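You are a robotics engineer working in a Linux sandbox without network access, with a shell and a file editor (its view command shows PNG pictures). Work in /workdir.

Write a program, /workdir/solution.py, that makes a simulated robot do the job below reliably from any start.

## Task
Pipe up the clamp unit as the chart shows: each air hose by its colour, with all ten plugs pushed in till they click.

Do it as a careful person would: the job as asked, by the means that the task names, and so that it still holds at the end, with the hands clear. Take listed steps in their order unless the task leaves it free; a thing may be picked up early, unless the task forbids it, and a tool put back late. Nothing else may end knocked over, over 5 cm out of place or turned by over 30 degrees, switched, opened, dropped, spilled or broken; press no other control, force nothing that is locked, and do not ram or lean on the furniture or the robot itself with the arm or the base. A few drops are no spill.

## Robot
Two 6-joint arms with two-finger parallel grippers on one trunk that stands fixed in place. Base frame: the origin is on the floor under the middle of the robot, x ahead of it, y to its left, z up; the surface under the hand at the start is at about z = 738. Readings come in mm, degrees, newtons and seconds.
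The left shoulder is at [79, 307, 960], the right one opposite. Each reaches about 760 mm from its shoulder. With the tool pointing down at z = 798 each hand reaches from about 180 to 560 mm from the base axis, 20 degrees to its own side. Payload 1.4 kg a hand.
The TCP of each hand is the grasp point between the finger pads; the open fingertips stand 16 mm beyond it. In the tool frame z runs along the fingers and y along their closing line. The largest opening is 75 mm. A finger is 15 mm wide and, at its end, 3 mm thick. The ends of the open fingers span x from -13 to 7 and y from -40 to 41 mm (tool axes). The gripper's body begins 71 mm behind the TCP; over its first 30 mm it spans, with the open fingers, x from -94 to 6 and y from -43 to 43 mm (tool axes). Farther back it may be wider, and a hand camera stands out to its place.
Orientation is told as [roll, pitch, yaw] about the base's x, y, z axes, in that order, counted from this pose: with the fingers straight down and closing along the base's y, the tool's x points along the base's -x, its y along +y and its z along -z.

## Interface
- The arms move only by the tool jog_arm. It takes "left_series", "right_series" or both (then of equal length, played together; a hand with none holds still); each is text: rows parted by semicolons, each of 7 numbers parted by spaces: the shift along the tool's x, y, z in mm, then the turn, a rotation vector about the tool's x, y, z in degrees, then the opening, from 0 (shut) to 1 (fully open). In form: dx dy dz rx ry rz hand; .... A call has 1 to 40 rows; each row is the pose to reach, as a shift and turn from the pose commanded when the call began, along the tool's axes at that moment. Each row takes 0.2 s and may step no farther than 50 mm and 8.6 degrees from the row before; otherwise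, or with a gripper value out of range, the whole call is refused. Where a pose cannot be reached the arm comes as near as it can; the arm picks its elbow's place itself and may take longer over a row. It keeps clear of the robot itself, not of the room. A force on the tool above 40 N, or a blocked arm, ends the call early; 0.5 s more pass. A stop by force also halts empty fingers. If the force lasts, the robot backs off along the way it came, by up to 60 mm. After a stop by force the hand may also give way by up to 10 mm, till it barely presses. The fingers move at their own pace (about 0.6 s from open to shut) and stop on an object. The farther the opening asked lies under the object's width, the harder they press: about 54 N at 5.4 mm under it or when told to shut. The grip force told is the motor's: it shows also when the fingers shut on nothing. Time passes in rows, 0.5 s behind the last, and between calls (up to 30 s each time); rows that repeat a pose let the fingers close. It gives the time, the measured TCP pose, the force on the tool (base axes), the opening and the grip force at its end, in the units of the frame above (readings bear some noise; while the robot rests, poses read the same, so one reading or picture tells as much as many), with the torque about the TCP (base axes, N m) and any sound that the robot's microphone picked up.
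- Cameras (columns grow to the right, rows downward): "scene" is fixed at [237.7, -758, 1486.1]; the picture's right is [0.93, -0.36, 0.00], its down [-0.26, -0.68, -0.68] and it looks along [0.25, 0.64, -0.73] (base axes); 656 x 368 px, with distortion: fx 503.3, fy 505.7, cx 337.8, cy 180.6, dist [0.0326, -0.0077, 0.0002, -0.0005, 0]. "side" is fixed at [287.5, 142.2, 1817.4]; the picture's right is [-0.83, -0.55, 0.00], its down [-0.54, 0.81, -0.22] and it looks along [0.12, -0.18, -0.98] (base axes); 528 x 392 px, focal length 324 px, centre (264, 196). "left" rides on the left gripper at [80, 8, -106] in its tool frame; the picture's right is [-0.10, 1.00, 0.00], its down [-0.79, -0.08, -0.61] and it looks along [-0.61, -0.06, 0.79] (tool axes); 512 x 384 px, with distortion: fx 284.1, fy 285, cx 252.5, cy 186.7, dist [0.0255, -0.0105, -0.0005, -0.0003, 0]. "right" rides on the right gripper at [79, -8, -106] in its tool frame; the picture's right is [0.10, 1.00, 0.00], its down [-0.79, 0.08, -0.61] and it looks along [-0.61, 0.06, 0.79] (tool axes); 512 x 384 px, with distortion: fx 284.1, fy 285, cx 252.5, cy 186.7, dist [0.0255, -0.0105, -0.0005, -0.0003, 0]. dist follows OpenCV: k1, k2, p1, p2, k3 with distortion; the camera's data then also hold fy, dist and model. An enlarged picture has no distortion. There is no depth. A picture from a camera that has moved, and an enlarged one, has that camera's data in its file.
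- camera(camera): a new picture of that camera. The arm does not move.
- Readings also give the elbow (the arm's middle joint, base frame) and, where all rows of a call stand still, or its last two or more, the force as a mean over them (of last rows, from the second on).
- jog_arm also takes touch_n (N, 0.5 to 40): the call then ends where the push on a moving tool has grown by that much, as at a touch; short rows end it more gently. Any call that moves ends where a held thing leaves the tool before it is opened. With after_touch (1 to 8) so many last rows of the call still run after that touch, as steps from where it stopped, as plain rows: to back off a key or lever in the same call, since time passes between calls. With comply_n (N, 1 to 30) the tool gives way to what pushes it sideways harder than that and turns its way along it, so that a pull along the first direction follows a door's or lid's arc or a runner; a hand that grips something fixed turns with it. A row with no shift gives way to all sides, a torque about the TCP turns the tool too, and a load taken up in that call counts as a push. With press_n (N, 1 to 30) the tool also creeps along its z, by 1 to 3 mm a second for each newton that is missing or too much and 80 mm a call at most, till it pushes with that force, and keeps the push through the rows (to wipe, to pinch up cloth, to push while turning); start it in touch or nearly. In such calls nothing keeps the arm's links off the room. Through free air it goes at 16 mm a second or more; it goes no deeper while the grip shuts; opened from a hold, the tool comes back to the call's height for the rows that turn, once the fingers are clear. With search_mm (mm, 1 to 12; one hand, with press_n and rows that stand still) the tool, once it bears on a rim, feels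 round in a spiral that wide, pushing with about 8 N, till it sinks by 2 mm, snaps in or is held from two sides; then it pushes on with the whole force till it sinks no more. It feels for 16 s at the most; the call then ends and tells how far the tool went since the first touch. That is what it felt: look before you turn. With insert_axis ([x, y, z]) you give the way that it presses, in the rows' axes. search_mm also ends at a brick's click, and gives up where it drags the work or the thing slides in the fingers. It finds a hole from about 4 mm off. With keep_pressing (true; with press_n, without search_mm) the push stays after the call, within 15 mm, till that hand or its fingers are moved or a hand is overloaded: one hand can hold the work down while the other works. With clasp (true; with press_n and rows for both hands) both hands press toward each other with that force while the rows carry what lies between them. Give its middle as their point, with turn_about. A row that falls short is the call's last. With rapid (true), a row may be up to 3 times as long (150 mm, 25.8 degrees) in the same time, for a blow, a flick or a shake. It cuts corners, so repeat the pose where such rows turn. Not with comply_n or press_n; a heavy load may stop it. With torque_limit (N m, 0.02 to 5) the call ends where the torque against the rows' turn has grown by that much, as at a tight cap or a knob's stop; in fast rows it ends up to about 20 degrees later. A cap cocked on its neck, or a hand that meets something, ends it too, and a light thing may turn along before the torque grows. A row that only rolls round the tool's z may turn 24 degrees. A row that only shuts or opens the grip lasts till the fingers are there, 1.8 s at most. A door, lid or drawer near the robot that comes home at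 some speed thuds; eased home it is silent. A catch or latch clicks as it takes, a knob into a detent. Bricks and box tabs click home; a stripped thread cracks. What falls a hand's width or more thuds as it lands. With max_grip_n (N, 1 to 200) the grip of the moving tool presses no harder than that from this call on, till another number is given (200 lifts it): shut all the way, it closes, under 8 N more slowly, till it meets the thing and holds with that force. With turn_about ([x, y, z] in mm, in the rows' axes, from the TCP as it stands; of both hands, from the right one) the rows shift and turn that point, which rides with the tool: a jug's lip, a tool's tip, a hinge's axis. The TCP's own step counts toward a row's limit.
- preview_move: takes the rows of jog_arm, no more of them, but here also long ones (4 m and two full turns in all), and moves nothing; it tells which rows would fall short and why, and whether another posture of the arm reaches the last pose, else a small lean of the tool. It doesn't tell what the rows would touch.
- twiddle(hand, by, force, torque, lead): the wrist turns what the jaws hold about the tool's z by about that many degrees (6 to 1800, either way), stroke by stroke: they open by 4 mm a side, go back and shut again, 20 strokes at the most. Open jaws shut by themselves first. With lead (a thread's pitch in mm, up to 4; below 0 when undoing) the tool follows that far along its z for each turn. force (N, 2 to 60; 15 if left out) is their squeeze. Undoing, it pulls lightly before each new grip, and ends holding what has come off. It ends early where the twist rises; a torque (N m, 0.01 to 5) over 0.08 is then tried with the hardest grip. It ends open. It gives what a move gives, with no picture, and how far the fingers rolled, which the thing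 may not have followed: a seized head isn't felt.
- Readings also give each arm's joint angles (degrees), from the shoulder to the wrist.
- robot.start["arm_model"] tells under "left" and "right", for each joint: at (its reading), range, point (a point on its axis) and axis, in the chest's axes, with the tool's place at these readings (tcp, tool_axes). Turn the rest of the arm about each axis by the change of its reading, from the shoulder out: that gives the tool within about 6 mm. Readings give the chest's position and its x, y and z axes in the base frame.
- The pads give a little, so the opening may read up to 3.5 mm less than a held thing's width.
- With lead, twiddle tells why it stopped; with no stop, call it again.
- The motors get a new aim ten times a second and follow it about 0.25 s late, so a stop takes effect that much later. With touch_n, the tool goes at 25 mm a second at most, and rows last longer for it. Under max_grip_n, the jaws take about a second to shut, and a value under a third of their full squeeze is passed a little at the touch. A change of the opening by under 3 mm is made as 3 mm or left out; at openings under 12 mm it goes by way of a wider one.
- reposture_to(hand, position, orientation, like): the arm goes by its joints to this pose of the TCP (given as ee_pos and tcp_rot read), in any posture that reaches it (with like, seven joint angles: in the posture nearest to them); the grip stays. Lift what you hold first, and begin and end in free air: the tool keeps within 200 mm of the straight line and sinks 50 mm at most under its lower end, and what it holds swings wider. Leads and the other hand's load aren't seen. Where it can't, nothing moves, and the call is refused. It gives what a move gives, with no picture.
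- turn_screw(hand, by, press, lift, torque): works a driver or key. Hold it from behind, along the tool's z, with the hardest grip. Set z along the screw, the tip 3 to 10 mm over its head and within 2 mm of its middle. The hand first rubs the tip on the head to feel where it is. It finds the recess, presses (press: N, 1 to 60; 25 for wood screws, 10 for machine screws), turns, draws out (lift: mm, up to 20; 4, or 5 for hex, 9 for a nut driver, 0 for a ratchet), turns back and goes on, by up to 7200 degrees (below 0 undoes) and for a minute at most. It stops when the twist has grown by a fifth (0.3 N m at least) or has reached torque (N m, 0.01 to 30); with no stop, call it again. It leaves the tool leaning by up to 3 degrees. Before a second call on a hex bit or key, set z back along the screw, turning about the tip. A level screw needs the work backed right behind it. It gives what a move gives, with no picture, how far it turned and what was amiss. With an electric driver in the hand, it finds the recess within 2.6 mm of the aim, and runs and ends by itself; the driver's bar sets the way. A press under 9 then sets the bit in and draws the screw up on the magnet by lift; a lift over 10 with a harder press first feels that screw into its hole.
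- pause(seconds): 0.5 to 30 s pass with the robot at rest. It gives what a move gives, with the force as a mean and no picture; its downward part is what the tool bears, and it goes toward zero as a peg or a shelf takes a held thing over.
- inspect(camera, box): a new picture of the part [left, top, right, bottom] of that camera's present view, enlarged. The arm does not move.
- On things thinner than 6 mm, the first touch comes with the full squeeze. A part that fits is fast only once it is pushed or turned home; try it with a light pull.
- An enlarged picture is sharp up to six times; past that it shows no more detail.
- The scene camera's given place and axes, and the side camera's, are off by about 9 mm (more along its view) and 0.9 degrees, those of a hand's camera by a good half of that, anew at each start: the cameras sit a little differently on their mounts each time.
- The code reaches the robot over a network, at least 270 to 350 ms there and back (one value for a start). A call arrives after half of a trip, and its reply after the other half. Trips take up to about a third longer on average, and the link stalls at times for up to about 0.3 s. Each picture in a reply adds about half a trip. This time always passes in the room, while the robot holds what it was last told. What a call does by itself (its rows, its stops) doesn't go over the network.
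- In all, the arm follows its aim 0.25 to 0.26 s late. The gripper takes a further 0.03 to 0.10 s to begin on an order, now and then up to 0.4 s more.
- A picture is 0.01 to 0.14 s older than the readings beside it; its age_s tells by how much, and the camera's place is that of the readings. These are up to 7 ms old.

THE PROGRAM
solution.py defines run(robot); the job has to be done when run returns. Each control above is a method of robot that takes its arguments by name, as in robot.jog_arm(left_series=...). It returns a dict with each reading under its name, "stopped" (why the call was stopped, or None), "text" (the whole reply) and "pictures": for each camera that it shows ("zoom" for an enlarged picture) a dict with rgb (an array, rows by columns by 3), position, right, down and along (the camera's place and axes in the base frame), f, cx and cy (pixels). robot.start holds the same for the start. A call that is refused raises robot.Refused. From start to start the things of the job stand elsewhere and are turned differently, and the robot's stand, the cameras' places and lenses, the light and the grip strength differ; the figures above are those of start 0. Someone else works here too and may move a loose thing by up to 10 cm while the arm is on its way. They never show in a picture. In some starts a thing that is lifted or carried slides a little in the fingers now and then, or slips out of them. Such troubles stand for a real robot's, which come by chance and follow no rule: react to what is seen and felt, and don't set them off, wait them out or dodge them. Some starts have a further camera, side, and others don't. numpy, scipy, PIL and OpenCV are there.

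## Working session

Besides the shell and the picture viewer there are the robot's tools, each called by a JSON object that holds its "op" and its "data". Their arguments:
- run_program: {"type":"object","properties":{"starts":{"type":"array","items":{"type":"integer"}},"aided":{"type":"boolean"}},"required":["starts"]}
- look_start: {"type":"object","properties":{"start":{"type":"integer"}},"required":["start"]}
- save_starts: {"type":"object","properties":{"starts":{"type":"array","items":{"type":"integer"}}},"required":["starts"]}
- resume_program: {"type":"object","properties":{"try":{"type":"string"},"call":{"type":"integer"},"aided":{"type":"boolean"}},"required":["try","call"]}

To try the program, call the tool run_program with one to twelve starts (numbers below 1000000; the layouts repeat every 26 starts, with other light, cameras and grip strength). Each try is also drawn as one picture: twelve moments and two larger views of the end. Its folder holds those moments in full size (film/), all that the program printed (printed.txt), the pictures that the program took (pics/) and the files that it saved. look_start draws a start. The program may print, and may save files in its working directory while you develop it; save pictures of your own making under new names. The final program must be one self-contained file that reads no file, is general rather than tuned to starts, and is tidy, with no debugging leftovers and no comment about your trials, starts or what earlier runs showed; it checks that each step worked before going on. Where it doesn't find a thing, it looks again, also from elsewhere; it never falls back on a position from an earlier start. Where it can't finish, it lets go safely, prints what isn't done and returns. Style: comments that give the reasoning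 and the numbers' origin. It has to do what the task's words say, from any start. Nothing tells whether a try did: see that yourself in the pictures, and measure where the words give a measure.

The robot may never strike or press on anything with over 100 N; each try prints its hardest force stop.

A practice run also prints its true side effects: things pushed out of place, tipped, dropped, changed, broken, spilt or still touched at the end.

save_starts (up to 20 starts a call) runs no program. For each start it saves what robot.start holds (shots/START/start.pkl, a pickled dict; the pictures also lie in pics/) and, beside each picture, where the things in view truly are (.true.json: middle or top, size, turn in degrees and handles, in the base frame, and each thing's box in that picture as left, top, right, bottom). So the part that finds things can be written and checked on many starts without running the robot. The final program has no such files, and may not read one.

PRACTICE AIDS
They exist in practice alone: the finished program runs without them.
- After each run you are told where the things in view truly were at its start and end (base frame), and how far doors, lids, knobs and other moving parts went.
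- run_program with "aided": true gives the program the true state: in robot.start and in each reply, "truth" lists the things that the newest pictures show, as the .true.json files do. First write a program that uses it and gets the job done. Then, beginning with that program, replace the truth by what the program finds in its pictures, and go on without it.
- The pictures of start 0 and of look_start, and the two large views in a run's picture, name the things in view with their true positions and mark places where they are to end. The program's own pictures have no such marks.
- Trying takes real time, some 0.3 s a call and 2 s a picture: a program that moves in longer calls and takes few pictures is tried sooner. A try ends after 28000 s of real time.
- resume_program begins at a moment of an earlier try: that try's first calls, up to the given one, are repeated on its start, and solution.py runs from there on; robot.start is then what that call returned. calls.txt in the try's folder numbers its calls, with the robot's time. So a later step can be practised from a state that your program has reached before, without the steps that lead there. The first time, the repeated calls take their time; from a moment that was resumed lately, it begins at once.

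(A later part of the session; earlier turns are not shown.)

```bash
cd /workdir && cat src/h_job.py
```

```text
# ---------------------------------------------------------------------------
# The job.
# ---------------------------------------------------------------------------
PARKED = np.array([-12.0, -25, 112, 65, 90, 0])     # folded up over the arm's own corner of the deck
INNER_HOSES = {"black": (), "red": ("black",), "yellow": ("black",),
               "blue": ("black", "red"), "green": ("black", "yellow")}
LOOKOUTS = np.array([(190, -170, 10), (190, 170, 10), (190, 0, 10), (120, 330, 10), (120, -330, 10), (0, 0, 10)], float)


class Job:
    def __init__(self, robot):
        self.robot, self.sounds = robot, []
        self.arms = [Arm(robot, side, self.sounds) for side in ("left", "right")]
        self.watchers = []                          # the fixed cameras, once posed in the unit's frame
        self.loose = {colour: [] for colour in CHART}
        self.curves = {}                            # of the hoses whose two ends are known
        self.seated = set()
        self.setbacks = []                          # arm, place and side of what has gone wrong

    # ----- Moving about -----

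    def ends(self, colour):
        return [seated_plug(colour, port) for port in CHART[colour] if port in self.seated] + self.loose[colour]

    def obstacles(self, arm, target=None):
        """All that the arm should keep clear of, but for the plug that it is after or is setting in."""
        hard, soft = [], []
        for colour in CHART:
            ends, curve = self.ends(colour), self.curves.get(colour, np.zeros((0, 3)))
            for plug in ends:
                if plug is not target:
                    (soft if plug in self.loose[colour] else hard).append(plug_balls(plug))
            if target is not None and target.colour == colour:
                if target not in ends and len(ends) > len(self.loose[colour]):
                    curve = hose_curve(ends[0], target)
                curve = curve[norm(curve - target.p) > 60]
            soft.append(as_balls(curve, HOSE_RADIUS + 1))
        return Obstacles(arm, self.arms[arm is self.arms[0]], hard, soft, self.setbacks)

    def go(self, arm, q, load=None, extra_cost=None, pace=1.0):
        path = self.obstacles(arm).path(arm.q, q, max(arm.opening, arm.width), load, extra_cost)
        if not arm.move(path, pace):
            raise Trouble("the %s arm was stopped on its way" % arm.side)

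    def park(self, arm):
        if abs(arm.q - PARKED).max() > 5:
            self.go(arm, PARKED)

    # ----- Finding the unit -----

    def pose_watchers(self):
        """Pose the fixed cameras on the unit's marks. The first also tells the arms roughly where the unit is."""
        for name in ("scene", "side"):
            if name not in self.robot.start["pictures"]:
                continue
            camera = Camera(self.robot, name)
            whole = camera.photo()
            posed = find_unit(whole, Calibration.MIDDLE[2])
            if posed is None:
                continue
            if not self.watchers:
                for arm in self.arms:
                    arm.model.place_unit(whole, posed)
            camera.p, camera.R = posed.p, posed.R
            posed = (sight_marks(camera.photo(np.array([30, 0, BLOCK_TOP]), 380), 5) or [posed])[0]
            camera.p, camera.R = posed.p, posed.R
            self.watchers.append(camera)

    def search_unit(self, arm):
        """Look for the unit from high up: first where it is thought to be, then all over the table."""
        model = arm.model
        places = [np.array([30, -60 * arm.sign, BLOCK_TOP]), np.array([30, -170 * arm.sign, BLOCK_TOP])]
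        places += [model.to_unit(model.MIDDLE + [x, -arm.sign * y, 0]) for y in (0, 250, -200) for x in (50, -70)]
        for place in places:
            q, sight = viewpoints(self.obstacles(arm), place, (340, 400, 460))
            if len(q) == 0:
                continue
            self.go(arm, q[(angle_between(sight, -UP) + 0.2 * abs(q - arm.q).max(1)
                            - 4 * count_marks(arm, q)).argmin()])
            view = arm.photo()
            in_base = view.moved(model.origin + model.axes @ view.p, model.axes @ view.R)
            posed = find_unit(in_base, model.MIDDLE[2])
            sighting = posed and sight_marks(posed, 4)
            if sighting:
                for each in self.arms:
                    if each is arm or not (self.watchers or each.model.sightings):
                        each.model.place_unit(in_base, posed)
                model.add(arm.q, *sighting)
                return True
        return False

    def calibrate(self, arm):
        """View the unit from postures as unlike as can be, which tells the joints' errors apart."""
        if not self.search_unit(arm):
            return
        obstacles = self.obstacles(arm)
        options = np.vstack([viewpoints(obstacles, np.array([20, y, BLOCK_TOP]), (240, 310))[0] for y in (-100, 0, 100)])
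        options = options[(obstacles.gaps(options, 10.0)[0] > 50) & (count_marks(arm, options) >= 9)]
        chosen = [arm.q]
        for _ in range(min(8, len(options))):
            apart = norm((options[:, None] - chosen) * [1.5, 1.5, 1.5, 1, 1, 0.6]).min(1)
            chosen.append(options[apart.argmax()])
        del chosen[0]
        while chosen:
            self.go(arm, chosen.pop(int(np.argmin(abs(np.array(chosen) - arm.q).max(1)))))
            sighting = sight_marks(arm.photo(), 20)
            if sighting:
                arm.model.add(arm.q, *sighting)

    def prepare(self):
        for arm in self.arms:
            arm.opening = 0                         # shut fingers hide least of the picture
            self.park(arm)
        self.pose_watchers()
        for arm in sorted(self.arms, key=lambda arm: arm.sign * arm.model.origin[1]):
            self.calibrate(arm)
            self.park(arm)
        self.workers = [arm for arm in self.arms if len(arm.model.sightings) >= 4]

    # ----- Finding the plugs -----

    def missing(self, colours):
        return [colour for colour in colours if len(self.ends(colour)) < 2]

    def note(self, plug):
        """Keep the best fits of this colour, one for each place."""
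        if any(norm(plug.p - seated_plug(plug.colour, port).p) < 16 for port in self.seated):
            return
        kept = []
        for each in sorted(self.loose[plug.colour] + [plug], key=lambda each: -each.score):
            if all(norm(each.p - better.p) > 40 for better in kept):
                kept.append(each)
        self.loose[plug.colour] = kept[:2 - len(self.seated & set(CHART[plug.colour]))]

    def scan(self, eye, colours, place, span):
        """Spot plugs round this place, and measure each in an enlarged picture of its own."""
        wide = eye.photo(place, span)
        for colour in colours:
            for rough in spot_plugs(wide, colour, 5)[:3]:
                known = [plug.p for plug in self.ends(colour) if plug.score > 0.72 or plug not in self.loose[colour]]
                if rough.score < 0.5 or any(norm(np.cross(p - wide.p, unit(rough.p - wide.p))) < 14 for p in known):
                    continue
                view = eye.photo(rough.p, 80)
                for guess in spot_plugs(view, colour, 2)[:1]:
                    plug = fine_fit(view, guess, resting)
                    if plug.score > 0.52:
                        self.note(plug)

    def doubtful(self, colours):
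        return [colour for colour in colours
                if self.missing([colour]) or any(plug.score < 0.6 for plug in self.loose[colour])]

    def survey(self, wanted):
        """Bring plugs and hoses up to date by the fixed cameras. The hands help to look for the wanted colours."""
        for arm in self.arms:
            self.park(arm)
        for colour in CHART:
            before, self.loose[colour] = self.loose[colour], []
            for plug in before:
                fits = (refit(watcher.photo(plug.p, 80), plug, resting) for watcher in self.watchers)
                found = next((fit for fit in fits if fit.score > 0.65), None)
                if found or colour not in wanted:   # if it is not seen, it may just be hidden
                    self.note(found or Plug(colour, plug.p, plug.R, 0.5))
        for place, watcher in itertools.product(LOOKOUTS[:5], self.watchers):
            if self.doubtful(CHART):
                self.scan(watcher, self.doubtful(CHART), place, 300)
        self.search(wanted)
        self.curves = {colour: hose_curve(*self.ends(colour)) for colour in CHART if not self.missing([colour])}
        lying = [colour for colour in CHART if len(self.loose[colour]) == 2]
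        if lying and self.watchers:
            view = self.watchers[0].photo(LOOKOUTS[2], 520)
            self.curves.update({colour: trace_hose(view, colour, self.curves[colour]) for colour in lying})

    def search(self, colours):
        """Look for missing plugs with the hand cameras, from a new place each time."""
        used, known = [np.zeros(3)], [plug.at(150) * [1, 1, 0] for colour in self.missing(colours)
                                      for plug in self.ends(colour)]
        places = LOOKOUTS[np.argsort(norm(LOOKOUTS - [150, 0, 0] - known[0]))] if known else LOOKOUTS
        for place in [*places, *places[:3]]:
            if not self.missing(colours):
                break
            for arm in sorted(self.workers, key=lambda arm: norm(arm.model.shoulder() - place)):
                self.park(self.arms[arm is self.arms[0]])
                q, sight = viewpoints(self.obstacles(arm), place, (300, 380))
                if len(q):
                    eyes = arm.model.camera(q)[0]
                    repeat = np.maximum(0, 200 - norm(eyes[:, None] - used).min(1))
                    k = (abs(angle_between(sight, -UP) - 30) + 0.2 * abs(q - arm.q).max(1) + 0.4 * repeat).argmin()
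                    used.append(eyes[k])
                    arm.opening = 0
                    self.go(arm, q[k])
                    self.scan(arm, self.doubtful(colours), place, 330)
                    break

    # ----- Taking a plug -----

    def options(self, colour):
        """Each arm's best way to take each plug of this hose to each of its ports, or to fetch the hose nearer."""
        back, front = CHART[colour]
        begun = bool(self.seated & {back, front})
        for arm, port in itertools.product(self.workers, sorted({back, front} - self.seated)):
            at_port = self.obstacles(arm, seated_plug(colour, port))
            slant_costs = [best_side(at_port, ideal_hold(colour, slant), port)[1] + abs(slant - 56) / 2
                           for slant in SLANTS]
            for plug in self.loose[colour]:
                grasp = Grasp(self.obstacles(arm, plug), plug, port, slant_costs)
                # A hose that begins at the manifold leaves its free end within reach, and best on its own side.
                yield grasp.cost + (not begun) * (100 * (port == back) + 15 * (plug.axis[1] * PORTS[back][1] < 0)), grasp
        if len(self.loose[colour]) == 2:
            others = [self.curves[each] for each in CHART if each != colour and len(self.loose[each]) == 2]
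            for arm in self.workers:
                rake = Rake(self.obstacles(arm), colour, self.curves[colour], others)
                yield rake.cost + 40, rake

    def choose(self):
        """The cheapest next step. A begun hose is finished first, and inner hoses come before outer ones."""
        def delay(colour):
            if self.seated & set(CHART[colour]):
                return 0
            return 300 + 200 * sum(not set(CHART[inner]) <= self.seated for inner in INNER_HOSES[colour])

        least, best = np.inf, None
        for colour in sorted(CHART, key=delay):
            if self.loose[colour] and delay(colour) < least:
                for cost, option in self.options(colour):
                    if cost < IMPOSSIBLE and cost + delay(colour) < least:
                        least, best = cost + delay(colour), option
        return best

    def fetch(self, rake):
        arm = rake.arm
        self.park(self.arms[arm is self.arms[0]])
        arm.opening = 0
        self.go(arm, rake.q[0])
        # Some 2 N keep the fingertips on the table, however the soft arm hangs.
        stroke = rake.q[1:-1] + push_lead(arm, rake.q[1:-1], GRIP_POINT, -2 * UP)
        if not (arm.move(stroke[:1], 0.2) and arm.move([*stroke[1:], rake.q[-1]], 0.25)):
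            raise Trouble("the %s arm was stopped while it drew the %s hose" % (arm.side, rake.colour))

    def look_closely(self, arm, plug):
        view = arm.photo(plug.p, 75)
        found = refit(view, plug, resting)
        if found.score < 0.7:
            found = max([found] + [fine_fit(view, guess, resting) for guess in spot_plugs(view, plug.colour, 2)],
                        key=lambda fit: fit.score)
        if found.score < 0.45:
            raise Trouble("the %s plug is not seen where it was" % plug.colour)
        plug.p, plug.R, plug.score = found.p, found.R, found.score

    def approach(self, grasp):
        """Bring the open hand near the plug. Gives the grasp as planned anew from there."""
        arm, plug = grasp.arm, grasp.plug
        self.park(self.arms[arm is self.arms[0]])
        arm.opening = OPENING
        for _ in range(3):
            self.go(arm, grasp.above)
            self.look_closely(arm, plug)
            grasp = Grasp(self.obstacles(arm, plug), plug, grasp.port, grasp.slant_costs, arm.q)
            if grasp.cost > IMPOSSIBLE:
                raise Trouble("the %s plug cannot be taken as it lies" % plug.colour)
            if abs(grasp.above - arm.q).max() < 12 and norm(arm.model.tool(grasp.above)[0] - arm.pose()[0]) < 14:
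                break
        arm.move([grasp.q + 0.4 * (grasp.above - grasp.q)], 0.15)
        return grasp

    def take(self, grasp):
        """Steer the fingers round the plug by eye, shut them and lift it. Gives its pose in the tool frame."""
        arm, plug = grasp.arm, grasp.plug
        for tries in range(7):
            self.look_closely(arm, plug)
            miss = plug.p - grasp.hold.out_of(*arm.pose()).p
            # The depth between the pads matters most; across them, the fingers centre the plug.
            gauges = frame_round(plug.axis, grasp.side).T / np.c_[[1.3, 3.0, 2.0]]
            if abs(gauges @ miss).max() < 1 + tries / 6:
                break
            if norm(miss) > 28 or tries == 6:
                raise Trouble("the fingers do not get round the %s plug" % plug.colour)
            arm.steer(grasp.hold.p, miss, gauges)
        # Fingers that stand on the table have to follow it down as they shut.
        arm.grip(0, push_lead(arm, arm.q, GRIP_POINT, -1.5 * UP) * (grasp.short > 1.5))
        self.loose[plug.colour].remove(plug)
        self.curves.pop(plug.colour, None)
        held = self.check_hold(arm, grasp.hold)[0]
        p, R = arm.pose()
        lifted = arm.model.joints(p + 50 * UP, R)
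        arm.move([lifted if in_range(lifted, 1) else grasp.above], 0.3)
        return self.check_hold(arm, held)[0]

    def check_hold(self, arm, held, ahead=0.0):
        """Measure the plug in the fingers. The picture also shows that many mm ahead of its tip."""
        def prior(p, axis):
            return np.concatenate([(p - held.p) / [4, 2, 4], (axis - held.axis) / [0.2, 0.04, 0.2]], -1)

        if not 12 < arm.width < 19:
            raise Trouble("the fingers do not hold the %s plug: they are %.1f mm apart" % (held.colour, arm.width))
        view = arm.photo(held.out_of(*arm.pose()).at(-4 - ahead / 2), 48 + ahead)
        held = refit(view.moved(arm.model.camera_place, arm.model.camera_axes), held, prior)
        if held.score < 0.3:
            raise Trouble("the %s plug is not seen in the fingers" % held.colour)
        return held, view

    # ----- Setting it in -----

    def carry(self, arm, held, port):
        """Bring the held plug over the port. Gives the side on which the hand lies."""
        obstacles = self.obstacles(arm, seated_plug(held.colour, port))
        far_end = next(name for name in CHART[held.colour] if name != port)
        p, R = arm.pose()
        plug = held.out_of(p, R)
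        untwisted = turn(unit(np.cross(plug.axis, UP)) * angle_between(plug.axis, UP)) @ -R[:, 2] * [1, 1, 0]
        side, cost = best_side(obstacles, held, port, untwisted if far_end in self.seated else None)
        if cost > IMPOSSIBLE:
            raise Trouble("the %s plug cannot be set in as it is held" % held.colour)
        goal = seated_plug(held.colour, port).p
        over = arm.model.joints(*tool_for(held, goal + 50 * UP, UP, side))

        def strain(places, axes):
            """Keeps a begun hose slack, and any hose pointing up rather than down."""
            ends, directions = places + axes @ held.at(HOSE_END + 30), axes @ held.axis
            taut = norm(ends - seated_plug(held.colour, far_end).at(HOSE_END + 30)) - 180
            return 30 * np.minimum(0, directions[..., 2]) ** 2 + (far_end in self.seated) * np.maximum(0, taut) ** 2 / 50

        if far_end not in self.seated:
            # The hose arches the way its plug leans, which sets the free end down behind its own port.
            outward = heading(np.interp(PORTS[far_end][1], (-235, -135, 135, 235), (-50, -40, 40, 50)))
            for height, lean in ((130, 35), (130, 25), (100, 20), (100, 10)):
                leaning = turn(lean * np.cross(UP, outward))
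                q = arm.model.joints(*tool_for(held, goal + height * UP + 40 * outward, leaning @ UP, leaning @ side))
                if obstacles.unease(q[None], OPENING)[0] < IMPOSSIBLE:
                    self.go(arm, q, plug_balls(held), strain, 0.5)
                    break
        self.go(arm, over, plug_balls(held), strain, 0.4)
        return side

    def sight_port(self, arm, held, port):
        """Measure plug and port in one picture. Gives the hold, and the way from the tip to the port's mouth."""
        gap = held.out_of(*arm.pose()).at(TIP)[2] - PORT_TOP
        held, view = self.check_hold(arm, held, max(gap + 14, 4))
        mouth, found = find_port(view, port_top(port))
        return held, (mouth if found > 0.35 else port_top(port)) - held.out_of(*arm.pose()).at(TIP)

    def enter(self, arm, held, port, side):
        """Set the nipple into the port by eye.

        The shoulder alone lowers it, so that it follows a known arc whatever the friction does.
        The other joints first steer that arc through the port's mouth."""
        held = self.check_hold(arm, held)[0]
        for ahead, aside in ((0, 0), (0, 0), (1.3, 0), (-1.3, 0), (0, 1), (0, -1), (2.5, 0), (-2.5, 0)):
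            hover = arm.model.joints(*tool_for(held, port_top(port) + (9 - TIP) * UP, UP, side))
            if not in_range(hover, 0.5) or abs(hover - arm.q).max() > 30:
                raise Trouble("the %s plug has turned too far in the fingers" % held.colour)
            arm.move([hover], 0.15)
            for tries in range(8):
                held, miss = self.sight_port(arm, held, port)
                miss += ahead * side + aside * np.cross(UP, side) - 0.7 * UP
                fall = arm.sweeps(held.at(TIP))[1]
                gauges = np.array([[1, 0, -fall[0] / fall[2]], [0, 1, -fall[1] / fall[2]], [0, 0, 0.2]]) / 0.6
                if norm(gauges[:2] @ miss) < 1 + tries / 8 and miss[2] < -1 or tries == 7:
                    break
                arm.steer(held.at(TIP), miss + 6 * fall / fall[2], gauges)
            arm.creep(np.eye(6)[1] * (miss[2] - 3) / fall[2], free=False)
            self.press(arm, held, 4)
            held, miss = self.sight_port(arm, held, port)
            if miss[2] > 2 and norm(miss[:2]) < 4:
                return held
        raise Trouble("the %s plug did not find port %s" % (held.colour, port))

    def press(self, arm, held, force):
        """Bear down on the plug with this force, and with none sideways."""
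        lead = push_lead(arm, arm.q, held.at(COLLAR), -force * UP)
        aim = arm.q + lead + arm.lead(np.clip(lead, -1, 1))
        return self_clearance(arm, aim, 17.0) > -2 and arm.play(arm.spaced([aim], 0.4) + 3 * [aim])

    def push(self, arm, held, port):
        """Push ever harder until the plug snaps in, then ease off so that the arm does not spring."""
        self.sounds.clear()
        for force in range(8, 37, 4):
            pressed = self.press(arm, held, force)
            if any("snap" in sound for sound in self.sounds):
                self.seated.add(port)
            if port in self.seated or not pressed:
                break
        self.sight_port(arm, held, port)
        for share in (0.4, 0.1, 0):
            self.press(arm, held, share * force)
        if port not in self.seated:
            raise Trouble("the %s plug did not click in port %s" % (held.colour, port))

    def put_back(self, grasp):
        """Lay a plug that could not be set in down where it was taken."""
        arm = grasp.arm
        p, R = arm.pose()
        if norm(p - grasp.place) > 70:
            lifted = arm.model.joints(p + 40 * UP, R)
            if in_range(lifted, 1):
                arm.move([lifted], 0.2)
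            self.go(arm, grasp.above, plug_balls(grasp.hold), pace=0.5)
        arm.move([grasp.q + 0.1 * (grasp.above - grasp.q)], 0.2)

    def let_go(self, arm):
        arm.grip(OPENING)
        p, R = arm.pose()
        ways = unit(np.array([-R[:, 2] + 0.3 * UP, way_out(R), UP]))
        q = arm.model.joints(p + 45 * ways, np.tile(R, (3, 1, 1)))
        cost = self.obstacles(arm).unease(q, OPENING) + [0, 10, 40]
        if np.isfinite(cost.min()):
            arm.move([q[cost.argmin()]], 0.3)

    def plug_in(self, grasp):
        arm, port = grasp.arm, grasp.port
        attempt = arm, grasp.place, grasp.side
        try:
            grasp = self.approach(grasp)
            held = self.take(grasp)
            side = self.carry(arm, held, port)
            attempt = arm, port_top(port), side
            self.push(arm, self.enter(arm, held, port, side), port)
        except Trouble as trouble:
            print(trouble)
            self.setbacks.append(attempt)
            if arm.opening == 0 and arm.width > 3:
                self.put_back(grasp)
        finally:
            self.let_go(arm)

    def step(self):
        option = self.choose()
        if isinstance(option, Rake):
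            print("%s hose drawn nearer, %s arm" % (option.colour, option.arm.side))
            self.setbacks.append((option.arm, option.place, option.side))   # counts if the hose stays put
            self.fetch(option)
        elif option:
            print("%s hose to %s, %s arm" % (option.colour, option.port, option.arm.side))
            self.plug_in(option)
        else:
            raise Trouble("no plug can be reached")
        self.survey([option.colour])

    def work(self):
        self.prepare()
        self.survey(list(CHART))
        for _ in range(24):
            if len(self.seated) == len(PORTS):
                break
            self.step()


def run(robot):
    Job(robot).work()
```

```bash
cd /workdir && cat dev/harness.py dev/sol_full.py dev/util.py dev/film.py build.py
```

```text
"""Wraps the robot: logs calls, pictures and truth for offline work."""
import pickle,time,traceback,sys,numpy as np,copy,cv2
import core
from core import *
from dog import dog
np.set_printoptions(precision=1,suppress=True,linewidth=200)
PH=[];CALLS=[];STATE={'t':0,'n':0,'truth':None,'tag':'','job':None}
LOG=open('trace.txt','w',buffering=1)
def log(*a):print('%3d %5.0f'%(STATE['n'],STATE['t']),*a,file=LOG)
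def both(*a):log('##',*a)
core.print=both
class Wrap:
    def __init__(s,r):s.r=r;s.start=r.start;s.Refused=r.Refused
    def __getattr__(s,n):
        f=getattr(s.r,n)
        def g(**k):
            if time.time()>STATE['end']:raise KeyboardInterrupt('time is up')
            STATE['n']+=1
            try:o=f(**k)
            except s.r.Refused as e:both('  !REFUSED',n,str(e)[:200]);raise
            STATE['t']=o.get('time_s',STATE['t'])
            STATE['last']=o
            if o.get('pictures'):STATE['truth']=o.get('truth')
            x={a:b for a,b in o.items() if (a in('stopped','heard') or 'out of reach' in a) and b}
            if x:(log if x=={'heard':'snap'} else both)('  !call %d %s'%(STATE['n'],n),str(x)[:260])
            return o
        return g
def caller():
    f=sys._getframe(2);n=[]
    while f and len(n)<3:
        if f.f_code.co_filename.endswith('core.py') and f.f_code.co_name!='photo':n.append(f.f_code.co_name)
        f=f.f_back
    return '<'.join(n)
def hook(obj,name):
    def deco(g):
        f=getattr(obj,name)
        setattr(obj,name,lambda *a,**k:g(f,*a,**k))
    return deco
@hook(core.Camera,'photo')
def _(f,cam,*a,**k):
    v=f(cam,*a,**k);d=dict(view=View(None,v.f,v.centre,v.p,v.R),side=cam.name,truth=STATE['truth'],call=STATE['n'],t=STATE['t'],tag=STATE['tag'] or caller(),fits=[])
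    for arm in STATE['job'].arms:
        if arm.side==cam.name:d.update(q=arm.q.copy(),cmd=arm.command.copy(),tool=arm.pose(),x=arm.model.x.copy(),width=arm.width,force=arm.force)
    PH.append(d);return v
@hook(core.Job,'__init__')
def _(f,job,*a):STATE['job']=job;f(job,*a)
@hook(core,'fine_fit')
def _(f,view,plug,*a,**k):
    o=f(view,plug,*a,**k);PH[-1]['fits'].append(('plug',view.p,view.R,o.p.copy(),o.R.copy(),o.score,o.colour));return o
@hook(core,'find_port')
def _(f,view,e,*a):
    o=f(view,e,*a);PH[-1]['fits'].append(('port',view.p,view.R,o[0],np.eye(3),o[1],''));STATE['found']=o[1];return o
def tilt(p):return 'p%s tilt %.0f az %.0f s%.2f'%(p.p,angle_between(p.axis,UP),np.degrees(np.arctan2(-p.axis[1],-p.axis[0])),p.score)
@hook(core.Job,'check_hold')
def _(f,job,arm,*a):
    o=f(job,arm,*a);h=o[0];log('   hold #%d'%(len(PH)-1),(h.at(GRIP_HEIGHT)-GRIP_POINT)@frame_round(h.axis,-UP),'slant %.1f y %.1f s%.2f w%.1f'%(np.degrees(np.arctan2(-h.axis[0],-h.axis[2])),np.degrees(h.axis[1]),h.score,arm.width));return o
@hook(core.Job,'sight_port')
def _(f,job,arm,held,port,*a):
    o=f(job,arm,held,port,*a);h,m=o[:2];p,R=arm.pose();w=h.out_of(p,R);B=frame_round(UP,R[:,2])
    log('   port',(m-port_top(port))@B,'f%.2f TIP'%STATE['found'],(w.at(TIP)-m)@B,'lean',np.degrees(w.axis@B)[:2],'F',arm.force@arm.model.axes@B);return o
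@hook(core.Job,'look_closely')
def _(f,job,arm,plug,*a):
    o=f(job,arm,plug,*a);log('   look #%d'%(len(PH)-1),tilt(plug),'in tool',(lambda h:(h.at(GRIP_HEIGHT)-GRIP_POINT)@frame_round(h.axis,-UP))(plug.into(*arm.pose())));return o
@hook(core.Arm,'play')
def _(f,arm,c,*a,**k):
    o=f(arm,c,*a,**k);CALLS.append(dict(n=STATE['n'],side=arm.side,cmd=np.array(c),q=arm.q.copy(),F=arm.force,tag=caller()))
    return o
@hook(core.Job,'press')
def _(f,job,arm,held,force):
    o=f(job,arm,held,force);w=held.out_of(*arm.pose());log('   press %.0f'%force,o,'F',arm.force,'tip z %.1f lean %.1f'%(w.at(TIP)[2]-PORT_TOP,angle_between(w.axis,UP)));return o
@hook(core.Job,'take')
def _(f,job,*a):
    snap(job,'take');return f(job,*a)
@hook(core.Arm,'creep')
def _(f,arm,t,*a,**k):
    q=arm.q+t;o=f(arm,t,*a,**k);log('   creep',t,'err',arm.pose()[0]-arm.model.tool(q)[0]);return o
@hook(core.Arm,'move')
def _(f,arm,w,*a,**k):
    o=f(arm,w,*a,**k);log('   move',caller(),len(w),arm.side[0],arm.q.round(),arm.pose()[0].round(),'err',arm.pose()[0]-arm.model.tool(w[-1])[0]);return o
@hook(core.Job,'survey')
def _(f,job,cs,*a,**k):
    f(job,cs,*a,**k)
    for c in cs:log(' survey',c,[tilt(p) for p in job.loose[c]])
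@hook(core.Job,'choose')
def _(f,job,*a):
    snap(job,'choose');STATE.setdefault('jobs',[]).append(freeze(job));g=f(job,*a);g and log(' choose cost %.0f short %.1f'%(g.cost,getattr(g,'short',-1)),g.q.reshape(-1,6)[:2][-1].round(),g.place.round());return g
@hook(core.Job,'carry')
def _(f,job,*a):
    o=f(job,*a);snap(job,'carried');return o
def snap(job,tag):
    if job.watchers and STATE.get('film',1):STATE['tag']='film '+tag;job.watchers[0].photo(np.array([110,0,60.]),480);STATE['tag']=''
def freeze(job):
    d={k:copy.deepcopy(v) for k,v in job.__dict__.items() if k not in('robot','arms','watchers','workers','setbacks')};d['setbacks']=[]
    d['n']=STATE['n'];d['armstate']=[(a.side,a.q.copy(),a in getattr(job,'workers',[])) for a in job.arms];return d
def guard(robot,f,sec):
    dog(sec+150);STATE['end']=time.time()+sec;t0=time.process_time();t1=time.time();keep={}
    try:f(Wrap(robot),keep)
    except BaseException:both(traceback.format_exc()[-900:] if time.time()<STATE['end'] else 'TIME UP');print(traceback.format_exc()[-80:].strip())
    job=STATE['job']
    for a in job.arms:
        keep[a.side]=a.model;a.model.sightings=[(s[0],None,*s[2:4]) for s in a.model.sightings]
    keep['jobs']=STATE.get('jobs',[])+[freeze(job)];keep['calls']=CALLS
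    for p in PH:p['view'].rgb=None
    pickle.dump((PH,keep),open('log.pkl','wb'))
    print('seated %d sim %.0f cpu %.0f real %.0f pics %d'%(len(job.seated),STATE['t'],time.process_time()-t0,time.time()-t1,len(PH)))

def revive(robot,run,call):
    ph,K=pickle.load(open('/workdir/runs/%s/log.pkl'%run,'rb'))
    STATE['n']=call;job=core.Job(robot)
    d=[j for j in K['jobs'] if j['n']<=call+1][-1]
    job.__dict__.update({k:v for k,v in d.items() if k not in('sounds','n','armstate')})
    for a in job.arms:
        a.model=K[a.side]
        if a.width<20:a.opening=0
    job.workers=[a for a,x in zip(job.arms,d['armstate']) if x[2]]
    for name in('scene','side'):
        v=[p['view'] for p in ph if p['side']==name and 'pose_watchers' not in p['tag']]
        if v:c=core.Camera(robot,name);c.p,c.R=v[-1].p,v[-1].R;job.watchers.append(c)
    return job
import sys;sys.path.insert(0,'/workdir/dev')
import harness,core
def run(robot):harness.guard(robot,lambda r,k:core.run(r),1000)
from core import *
import pickle,sys,json,glob,time
sys.path.insert(0,'/workdir')
from mont import mont
np.set_printoptions(precision=1,suppress=True,linewidth=200)
def asview(c):
    K=np.array([[c['f'],0,c['cx']-.5],[0,c.get('fy',c['f']),c['cy']-.5],[0,0,1]]);K2=K.copy();K2[1,1]=c['f']
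    rgb=cv2.undistort(c['rgb'],K,np.array(c['dist'],float),None,K2) if 'dist' in c else c['rgb']
    return View(rgb,c['f'],K[:2,2],np.array(c['position'],float),np.c_[c['right'],c['down'],c['along']])
def bgr(v):return v.rgb[:,:,::-1].copy()
def line(im,v,a,b,col=(0,255,255),s=1):
    P=np.linspace(a,b,20);P=P[((P-v.p)@v.R[:,2])>30]
    if len(P)>1:cv2.polylines(im,[np.round(((v.project(P)+.5)*s-.5)*8).astype(np.int32)],False,col,1,cv2.LINE_AA,3)
def box(im,v,lo,hi,col=(0,255,255),s=1):
    C=np.array(list(itertools.product(*zip(lo,hi))),float)
    for a,b in itertools.combinations(C,2):
        if (a!=b).sum()==1:line(im,v,a,b,col,s)
def load(run):
    PH,K=pickle.load(open(glob.glob(f'/workdir/runs/{run}/log.pkl')[0],'rb'))
    F=sorted(glob.glob(f'/workdir/runs/{run}/pics/*_zoom.png'),key=lambda f:int(f.split('/')[-1].split('_')[0]))
    for p,f in zip(PH,F):p['file']=f
    return PH,K
def runs(pat):return [p.split('/')[-1] for p in sorted(glob.glob('/workdir/runs/'+pat))]
def reposed(ph,keep):return ph['view'].moved(*keep[ph['side']].camera(ph['q']))
def draw(im,v,p,R,edges=None,col=(255,0,255),s=1):
    P=np.transpose((edges or plug_edges)((v.p-p)@R),(1,0,2))[0]
    for u in v.project(p+P@R.T):cv2.circle(im,tuple(np.round(((u+.5)*s-.5)*8).astype(int).tolist()),8,col,-1,cv2.LINE_AA,3)
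def crop(im,v,p,half=32,out=200):
    u=v.project(p);h=half*v.f/norm(p-v.p);k=out/2/h
    return cv2.warpAffine(im,np.array([[k,0,out/2-k*u[0]],[0,k,out/2-k*u[1]]]),(out,out),flags=cv2.INTER_LINEAR)
def label(im,t):
    for i,l in enumerate(t.split('\n')):
        cv2.putText(im,l,(2,11+12*i),0,.38,(0,0,0),2,cv2.LINE_AA);cv2.putText(im,l,(2,11+12*i),0,.38,(255,255,255),1,cv2.LINE_AA)
    return im
def sheet(ims,cols,f='/workdir/v/a.png'):
    ims=list(ims);ims+=[ims[0]*0]*(-len(ims)%cols)
    cv2.imwrite(f,np.vstack([np.hstack(ims[i:i+cols]) for i in range(0,len(ims),cols)]))
def plot(series,xr,yr,size=(300,220),title=''):
    im=np.full((size[1],size[0],3),255,np.uint8)
    T=lambda x,y:np.round(np.c_[(np.asarray(x)-xr[0])/(xr[1]-xr[0])*size[0],(yr[1]-np.asarray(y))/(yr[1]-yr[0])*size[1]]).astype(np.int32)
    for r,ax in((xr,0),(yr,1)):
        st=10**np.floor(np.log10((r[1]-r[0])/2))
        for g in np.arange(np.ceil(r[0]/st),r[1]/st)*st:cv2.polylines(im,[T(*([[g,g],yr] if ax==0 else [xr,[g,g]]))],False,(120,)*3 if abs(g)<1e-9 else (220,)*3)
    for x,y,c,l in series:
        if l:cv2.polylines(im,[T(x,y)],False,c,1,cv2.LINE_AA)
        else:[cv2.circle(im,tuple(u.tolist()),2,c,-1) for u in T(x,y)]
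    cv2.rectangle(im,(0,0),size,(0,0,0));cv2.putText(im,title,(3,12),0,.4,(0,0,0));return im
class Fake:
    def __init__(s,side,model,q=PARKED):s.side=side;s.sign=1 if side=='right' else -1;s.model=model;s.q=q;s.opening=s.width=32
def thaw(K,i):
    job=Job.__new__(Job);d=K['jobs'][i];job.__dict__.update(d)
    job.arms=[Fake(s,K[s],q) for s,q,w in d['armstate']];job.workers=[a for a,x in zip(job.arms,d['armstate']) if x[2]];return job
def pic(run,ph):
    v=ph['view'];v.tints={};v.rgb=cv2.imread(ph['file'])[:,:,::-1].copy();return v
def shown(run,PH,i,s=1,fits=True):
    ph=PH[i];v=pic(run,ph);im=cv2.resize(bgr(v),None,fx=s,fy=s,interpolation=cv2.INTER_AREA if s<1 else cv2.INTER_CUBIC);t='%s #%d c%d %s'%(run[9:],i,ph['call'],ph['tag'][:22])
    for kind,vp,vR,p,R,sc,c in ph['fits']:
        if fits:draw(im,v.moved(vp,vR),p,R,port_edges if kind=='port' else None,s=s)
        t+='\n%s %.2f'%(c or kind,sc)
    return label(im,t)
import os
if os.path.exists('/workdir/v/a.png'):os.remove('/workdir/v/a.png')
import copy
_K=None
def fakejob(x,y,z,yaw):
    global _K
    if _K is None:_K=load('019_start0')[1]
    job=Job.__new__(Job);job.arms=[Fake(s,copy.copy(_K[s])) for s in('left','right')];job.workers=job.arms
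    for a in job.arms:a.model.use(np.r_[np.array([x,y,z-(x-350)*.0175])-a.model.MIDDLE,0,0,yaw,np.zeros(12)])
    job.loose={c:[] for c in CHART};job.seated=set();job.curves={};job.setbacks=[];return job
from util import *
run=sys.argv[1];PH,K=load(run);a,b=int(sys.argv[2]),int(sys.argv[3]);pat=sys.argv[4].split(',') if len(sys.argv)>4 else ['film'];W=int(sys.argv[5]) if len(sys.argv)>5 else 400
I=[i for i,p in enumerate(PH) if a<=p['call']<=b and any(p['tag'].startswith(x) for x in pat)];ims=[]
for i in I[:16]:
    w=cv2.imread(PH[i]['file']).shape[1];ims.append(shown(run,PH,i,W/w))
h=max(i.shape[0] for i in ims)
sheet([cv2.copyMakeBorder(i,0,h-i.shape[0],0,0,0) for i in ims],min(len(ims),1240//W));print(len(I))
import glob
open('/workdir/dev/core.py','w').write(''.join(open(f).read() for f in sorted(glob.glob('/workdir/src/?_*.py'))).rstrip()+'\n')
```

```bash
cd /workdir && ls runs/028_start3 | head; grep -n "##" runs/028_start3/trace.txt; awk '$1>=405 && $1<=470' runs/028_start3/trace.txt | cut -c1-220
```

```text
calls.txt
film
film.png
log.pkl
pics
printed.txt
solution.py
trace.txt
38:109   174 ## black hose to P, right arm
83:174   257 ## black hose to OUT, left arm
121:221   337 ## red hose to 2, right arm
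164:273   424 ## red hose to CLAMP B, left arm
199:315   491 ## blue hose to 1, right arm
235:360   569 ## blue hose to CLAMP A, left arm
270:399   635 ## yellow hose drawn nearer, right arm
277:423   660 ## yellow hose to 3, left arm
320:459   744 ## the yellow plug has turned too far in the fingers
322:461   759 ## ^^^^^^^^^^^^^^^^^^^^^^^^^^^^^^^^^^^^^^^^^^^^
335:461   759 ## seated 6 sim 759 cpu 68 real 1003 pics 276
422   660  survey yellow ['p[209.7 269.    9.4] tilt 87 az 61 s0.86', 'p[151.3 -43.3   8.7] tilt 90 az -85 s0.76']
423   660  choose cost 20 short 0.0 [ 32.  69.  61.  44. 126. -96.] [210. 269.   8.]
423   660 ## yellow hose to 3, left arm
424   680    move go<approach<plug_in 1 l [ 34.  64.  61.  49. 125. -94.] [201. 249.  57.] err [ 1.7 -3.3  0.4]
425   680    look #258 p[210.3 269.4   8.2] tilt 90 az 63 s0.93 in tool [-37.8   3.8 -15.8]
426   683    move approach<plug_in<step 1 l [ 33.  69.  56.  51. 124. -94.] [204. 259.  36.] err [-0.9 -0.   2.2]
428   683    look #260 p[210.4 271.1   7.8] tilt 90 az 63 s0.91 in tool [-17.3   0.2  -7. ]
429   687    creep [-0.7  2.1  0.  -2.3  0.  -0.5] err [-1.9  1.2 -1.2]
430   687    look #261 p[210.2 268.1   8.1] tilt 90 az 63 s0.90 in tool [ 1.4 -4.4  2.8]
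431   690    creep [ 0.4  0.   0.  -0.9  0.5 -0.2] err [-0.   0.4  0.6]
432   690    look #262 p[210.5 267.9   8.8] tilt 90 az 63 s0.89 in tool [ 0.3 -0.8  0.4]
434   692    hold #263 [ 0.2 -0.2  0.3] slant 53.6 y -0.8 s0.75 w17.1
435   696    move take<plug_in<step 1 l [ 32.  66.  55.  56. 125. -94.] [207. 265.  64.] err [-0.3  1.5 -5.3]
436   696    hold #264 [ 0.1 -0.2  0.2] slant 53.8 y -0.6 s0.77 w16.9
437   705    move go<carry<plug_in 3 l [ 51.  52.  45.  57.  62. -19.] [ 29. -62. 182.] err [-2.   1.7 -8. ]
438   711    move go<carry<plug_in 3 l [ 53.  29. 113. -14.  63. -19.] [ -6. -34. 105.] err [-3.6  1.8 -2.4]
440   711    hold #266 [ 0.  -0.2  0.2] slant 54.4 y -0.3 s0.75 w16.9
441   715    move enter<plug_in<step 1 l [ 52.  32. 115. -22.  64. -19.] [  4. -42.  92.] err [ 6.7 -6.8 13.5]
442   715    hold #267 [-2.2  0.2  3.2] slant 94.1 y -1.4 s0.45 w16.9
442   715    port [-39.9   6.2 -68. ] f0.28 TIP [35.4 -0.7 97.6] lean [34.7 -2.5] F [-0.3 -0.1  4.4]
443   719    creep [ 0.   4.6  0.  -4.8 -2.6  0. ] err [ 6.  -3.9 17.2]
444   719    hold #268 [-2.9 -0.2  0.6] slant 91.1 y -3.5 s0.36 w16.9
444   719    port [-51.5   3.3 -57.9] f0.22 TIP [58.1  4.  77.6] lean [29.7 -5.2] F [-6.6 -5.7 11.7]
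445   722    creep [0.  1.3 0.  0.8 0.  3.1] err [ 5.5 -3.6 13.6]
446   722    hold #269 [-1.3 -0.4  2.3] slant 95.0 y -4.3 s0.36 w16.9
446   722    port [-49.5   3.8 -61.4] f0.23 TIP [54.3  3.  84.4] lean [33.  -4.7] F [-4.9 -3.   7.4]
447   726    creep [ 0.   2.1  0.   0.  -1.7 -1.3] err [ 6.8 -2.1 16.8]
448   726    hold #270 [0.7 0.5 0.7] slant 94.2 y -4.2 s0.38 w16.9
448   726    port [-47.4   4.3 -60.6] f0.24 TIP [50.   1.8 82.9] lean [32.3 -4.9] F [-7.3 -5.7 11.7]
449   729    creep [ 0.   2.4  0.  -1.2 -1.5  0. ] err [ 6.1 -0.3 16.3]
450   729    hold #271 [-0.3  0.6  0.9] slant 98.2 y -4.8 s0.40 w16.9
450   729    port [-47.2   3.5 -61.1] f0.24 TIP [49.6  3.6 83.9] lean [35.4 -5.5] F [-8.4 -6.1 14.7]
451   732    creep [ 0.   2.5  0.  -1.2 -1.8  0. ] err [ 6.3 -0.1 17.1]
452   732    hold #272 [0.5 0.5 0.3] slant 93.8 y -4.1 s0.38 w16.9
452   732    port [-48.1   3.6 -60. ] f0.23 TIP [51.4  3.3 81.6] lean [31.9 -4.8] F [-8.8 -5.1 16.3]
453   736    creep [ 0.   2.2  0.  -0.7 -1.6  0. ] err [ 5.9 -0.6 15.9]
454   736    hold #273 [ 0.8  0.5 -0.2] slant 95.6 y -4.5 s0.39 w16.9
454   736    port [-46.7   3.5 -60.3] f0.20 TIP [48.7  3.4 82.3] lean [33.3 -5. ] F [-8.3 -5.7 14.9]
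455   739    creep [ 0.   2.5  0.  -1.4 -1.8  0. ] err [ 6.6  0.4 16.3]
456   739    hold #274 [ 2.6  0.4 -2.8] slant 91.9 y -4.1 s0.38 w16.9
456   739    port [-45.6   3.  -58.2] f0.24 TIP [46.4  4.6 78. ] lean [30.3 -4.7] F [-9.9 -7.  16.5]
457   742    creep [0.  2.7 0.  0.  0.  0. ] err [ 4.9 -4.5 22.5]
458   744    press 4 True F [-0.8 -0.1  9.4] tip z 17.7 lean 33.2
459   744    hold #275 [ 2.   0.2 -1.5] slant 97.6 y -4.9 s0.36 w16.9
459   744    port [-42.2   2.7 -58.6] f0.24 TIP [39.8  5.5 78.9] lean [35.6 -5.2] F [ 0.  -1.   9.4]
459   744 ## the yellow plug has turned too far in the fingers
460   750    move put_back<plug_in<step 1 l [ 52.  30. 112. -19.  61. -18.] [  6. -49. 120.] err [-1.2  1.5 -2.9]
461   759 ## ^^^^^^^^^^^^^^^^^^^^^^^^^^^^^^^^^^^^^^^^^^^^
461   759 ## seated 6 sim 759 cpu 68 real 1003 pics 276
```

```bash
cd /workdir/dev && python3 film.py 028_start3 432 456 "film,check_hold" 400
```

```text
12
```

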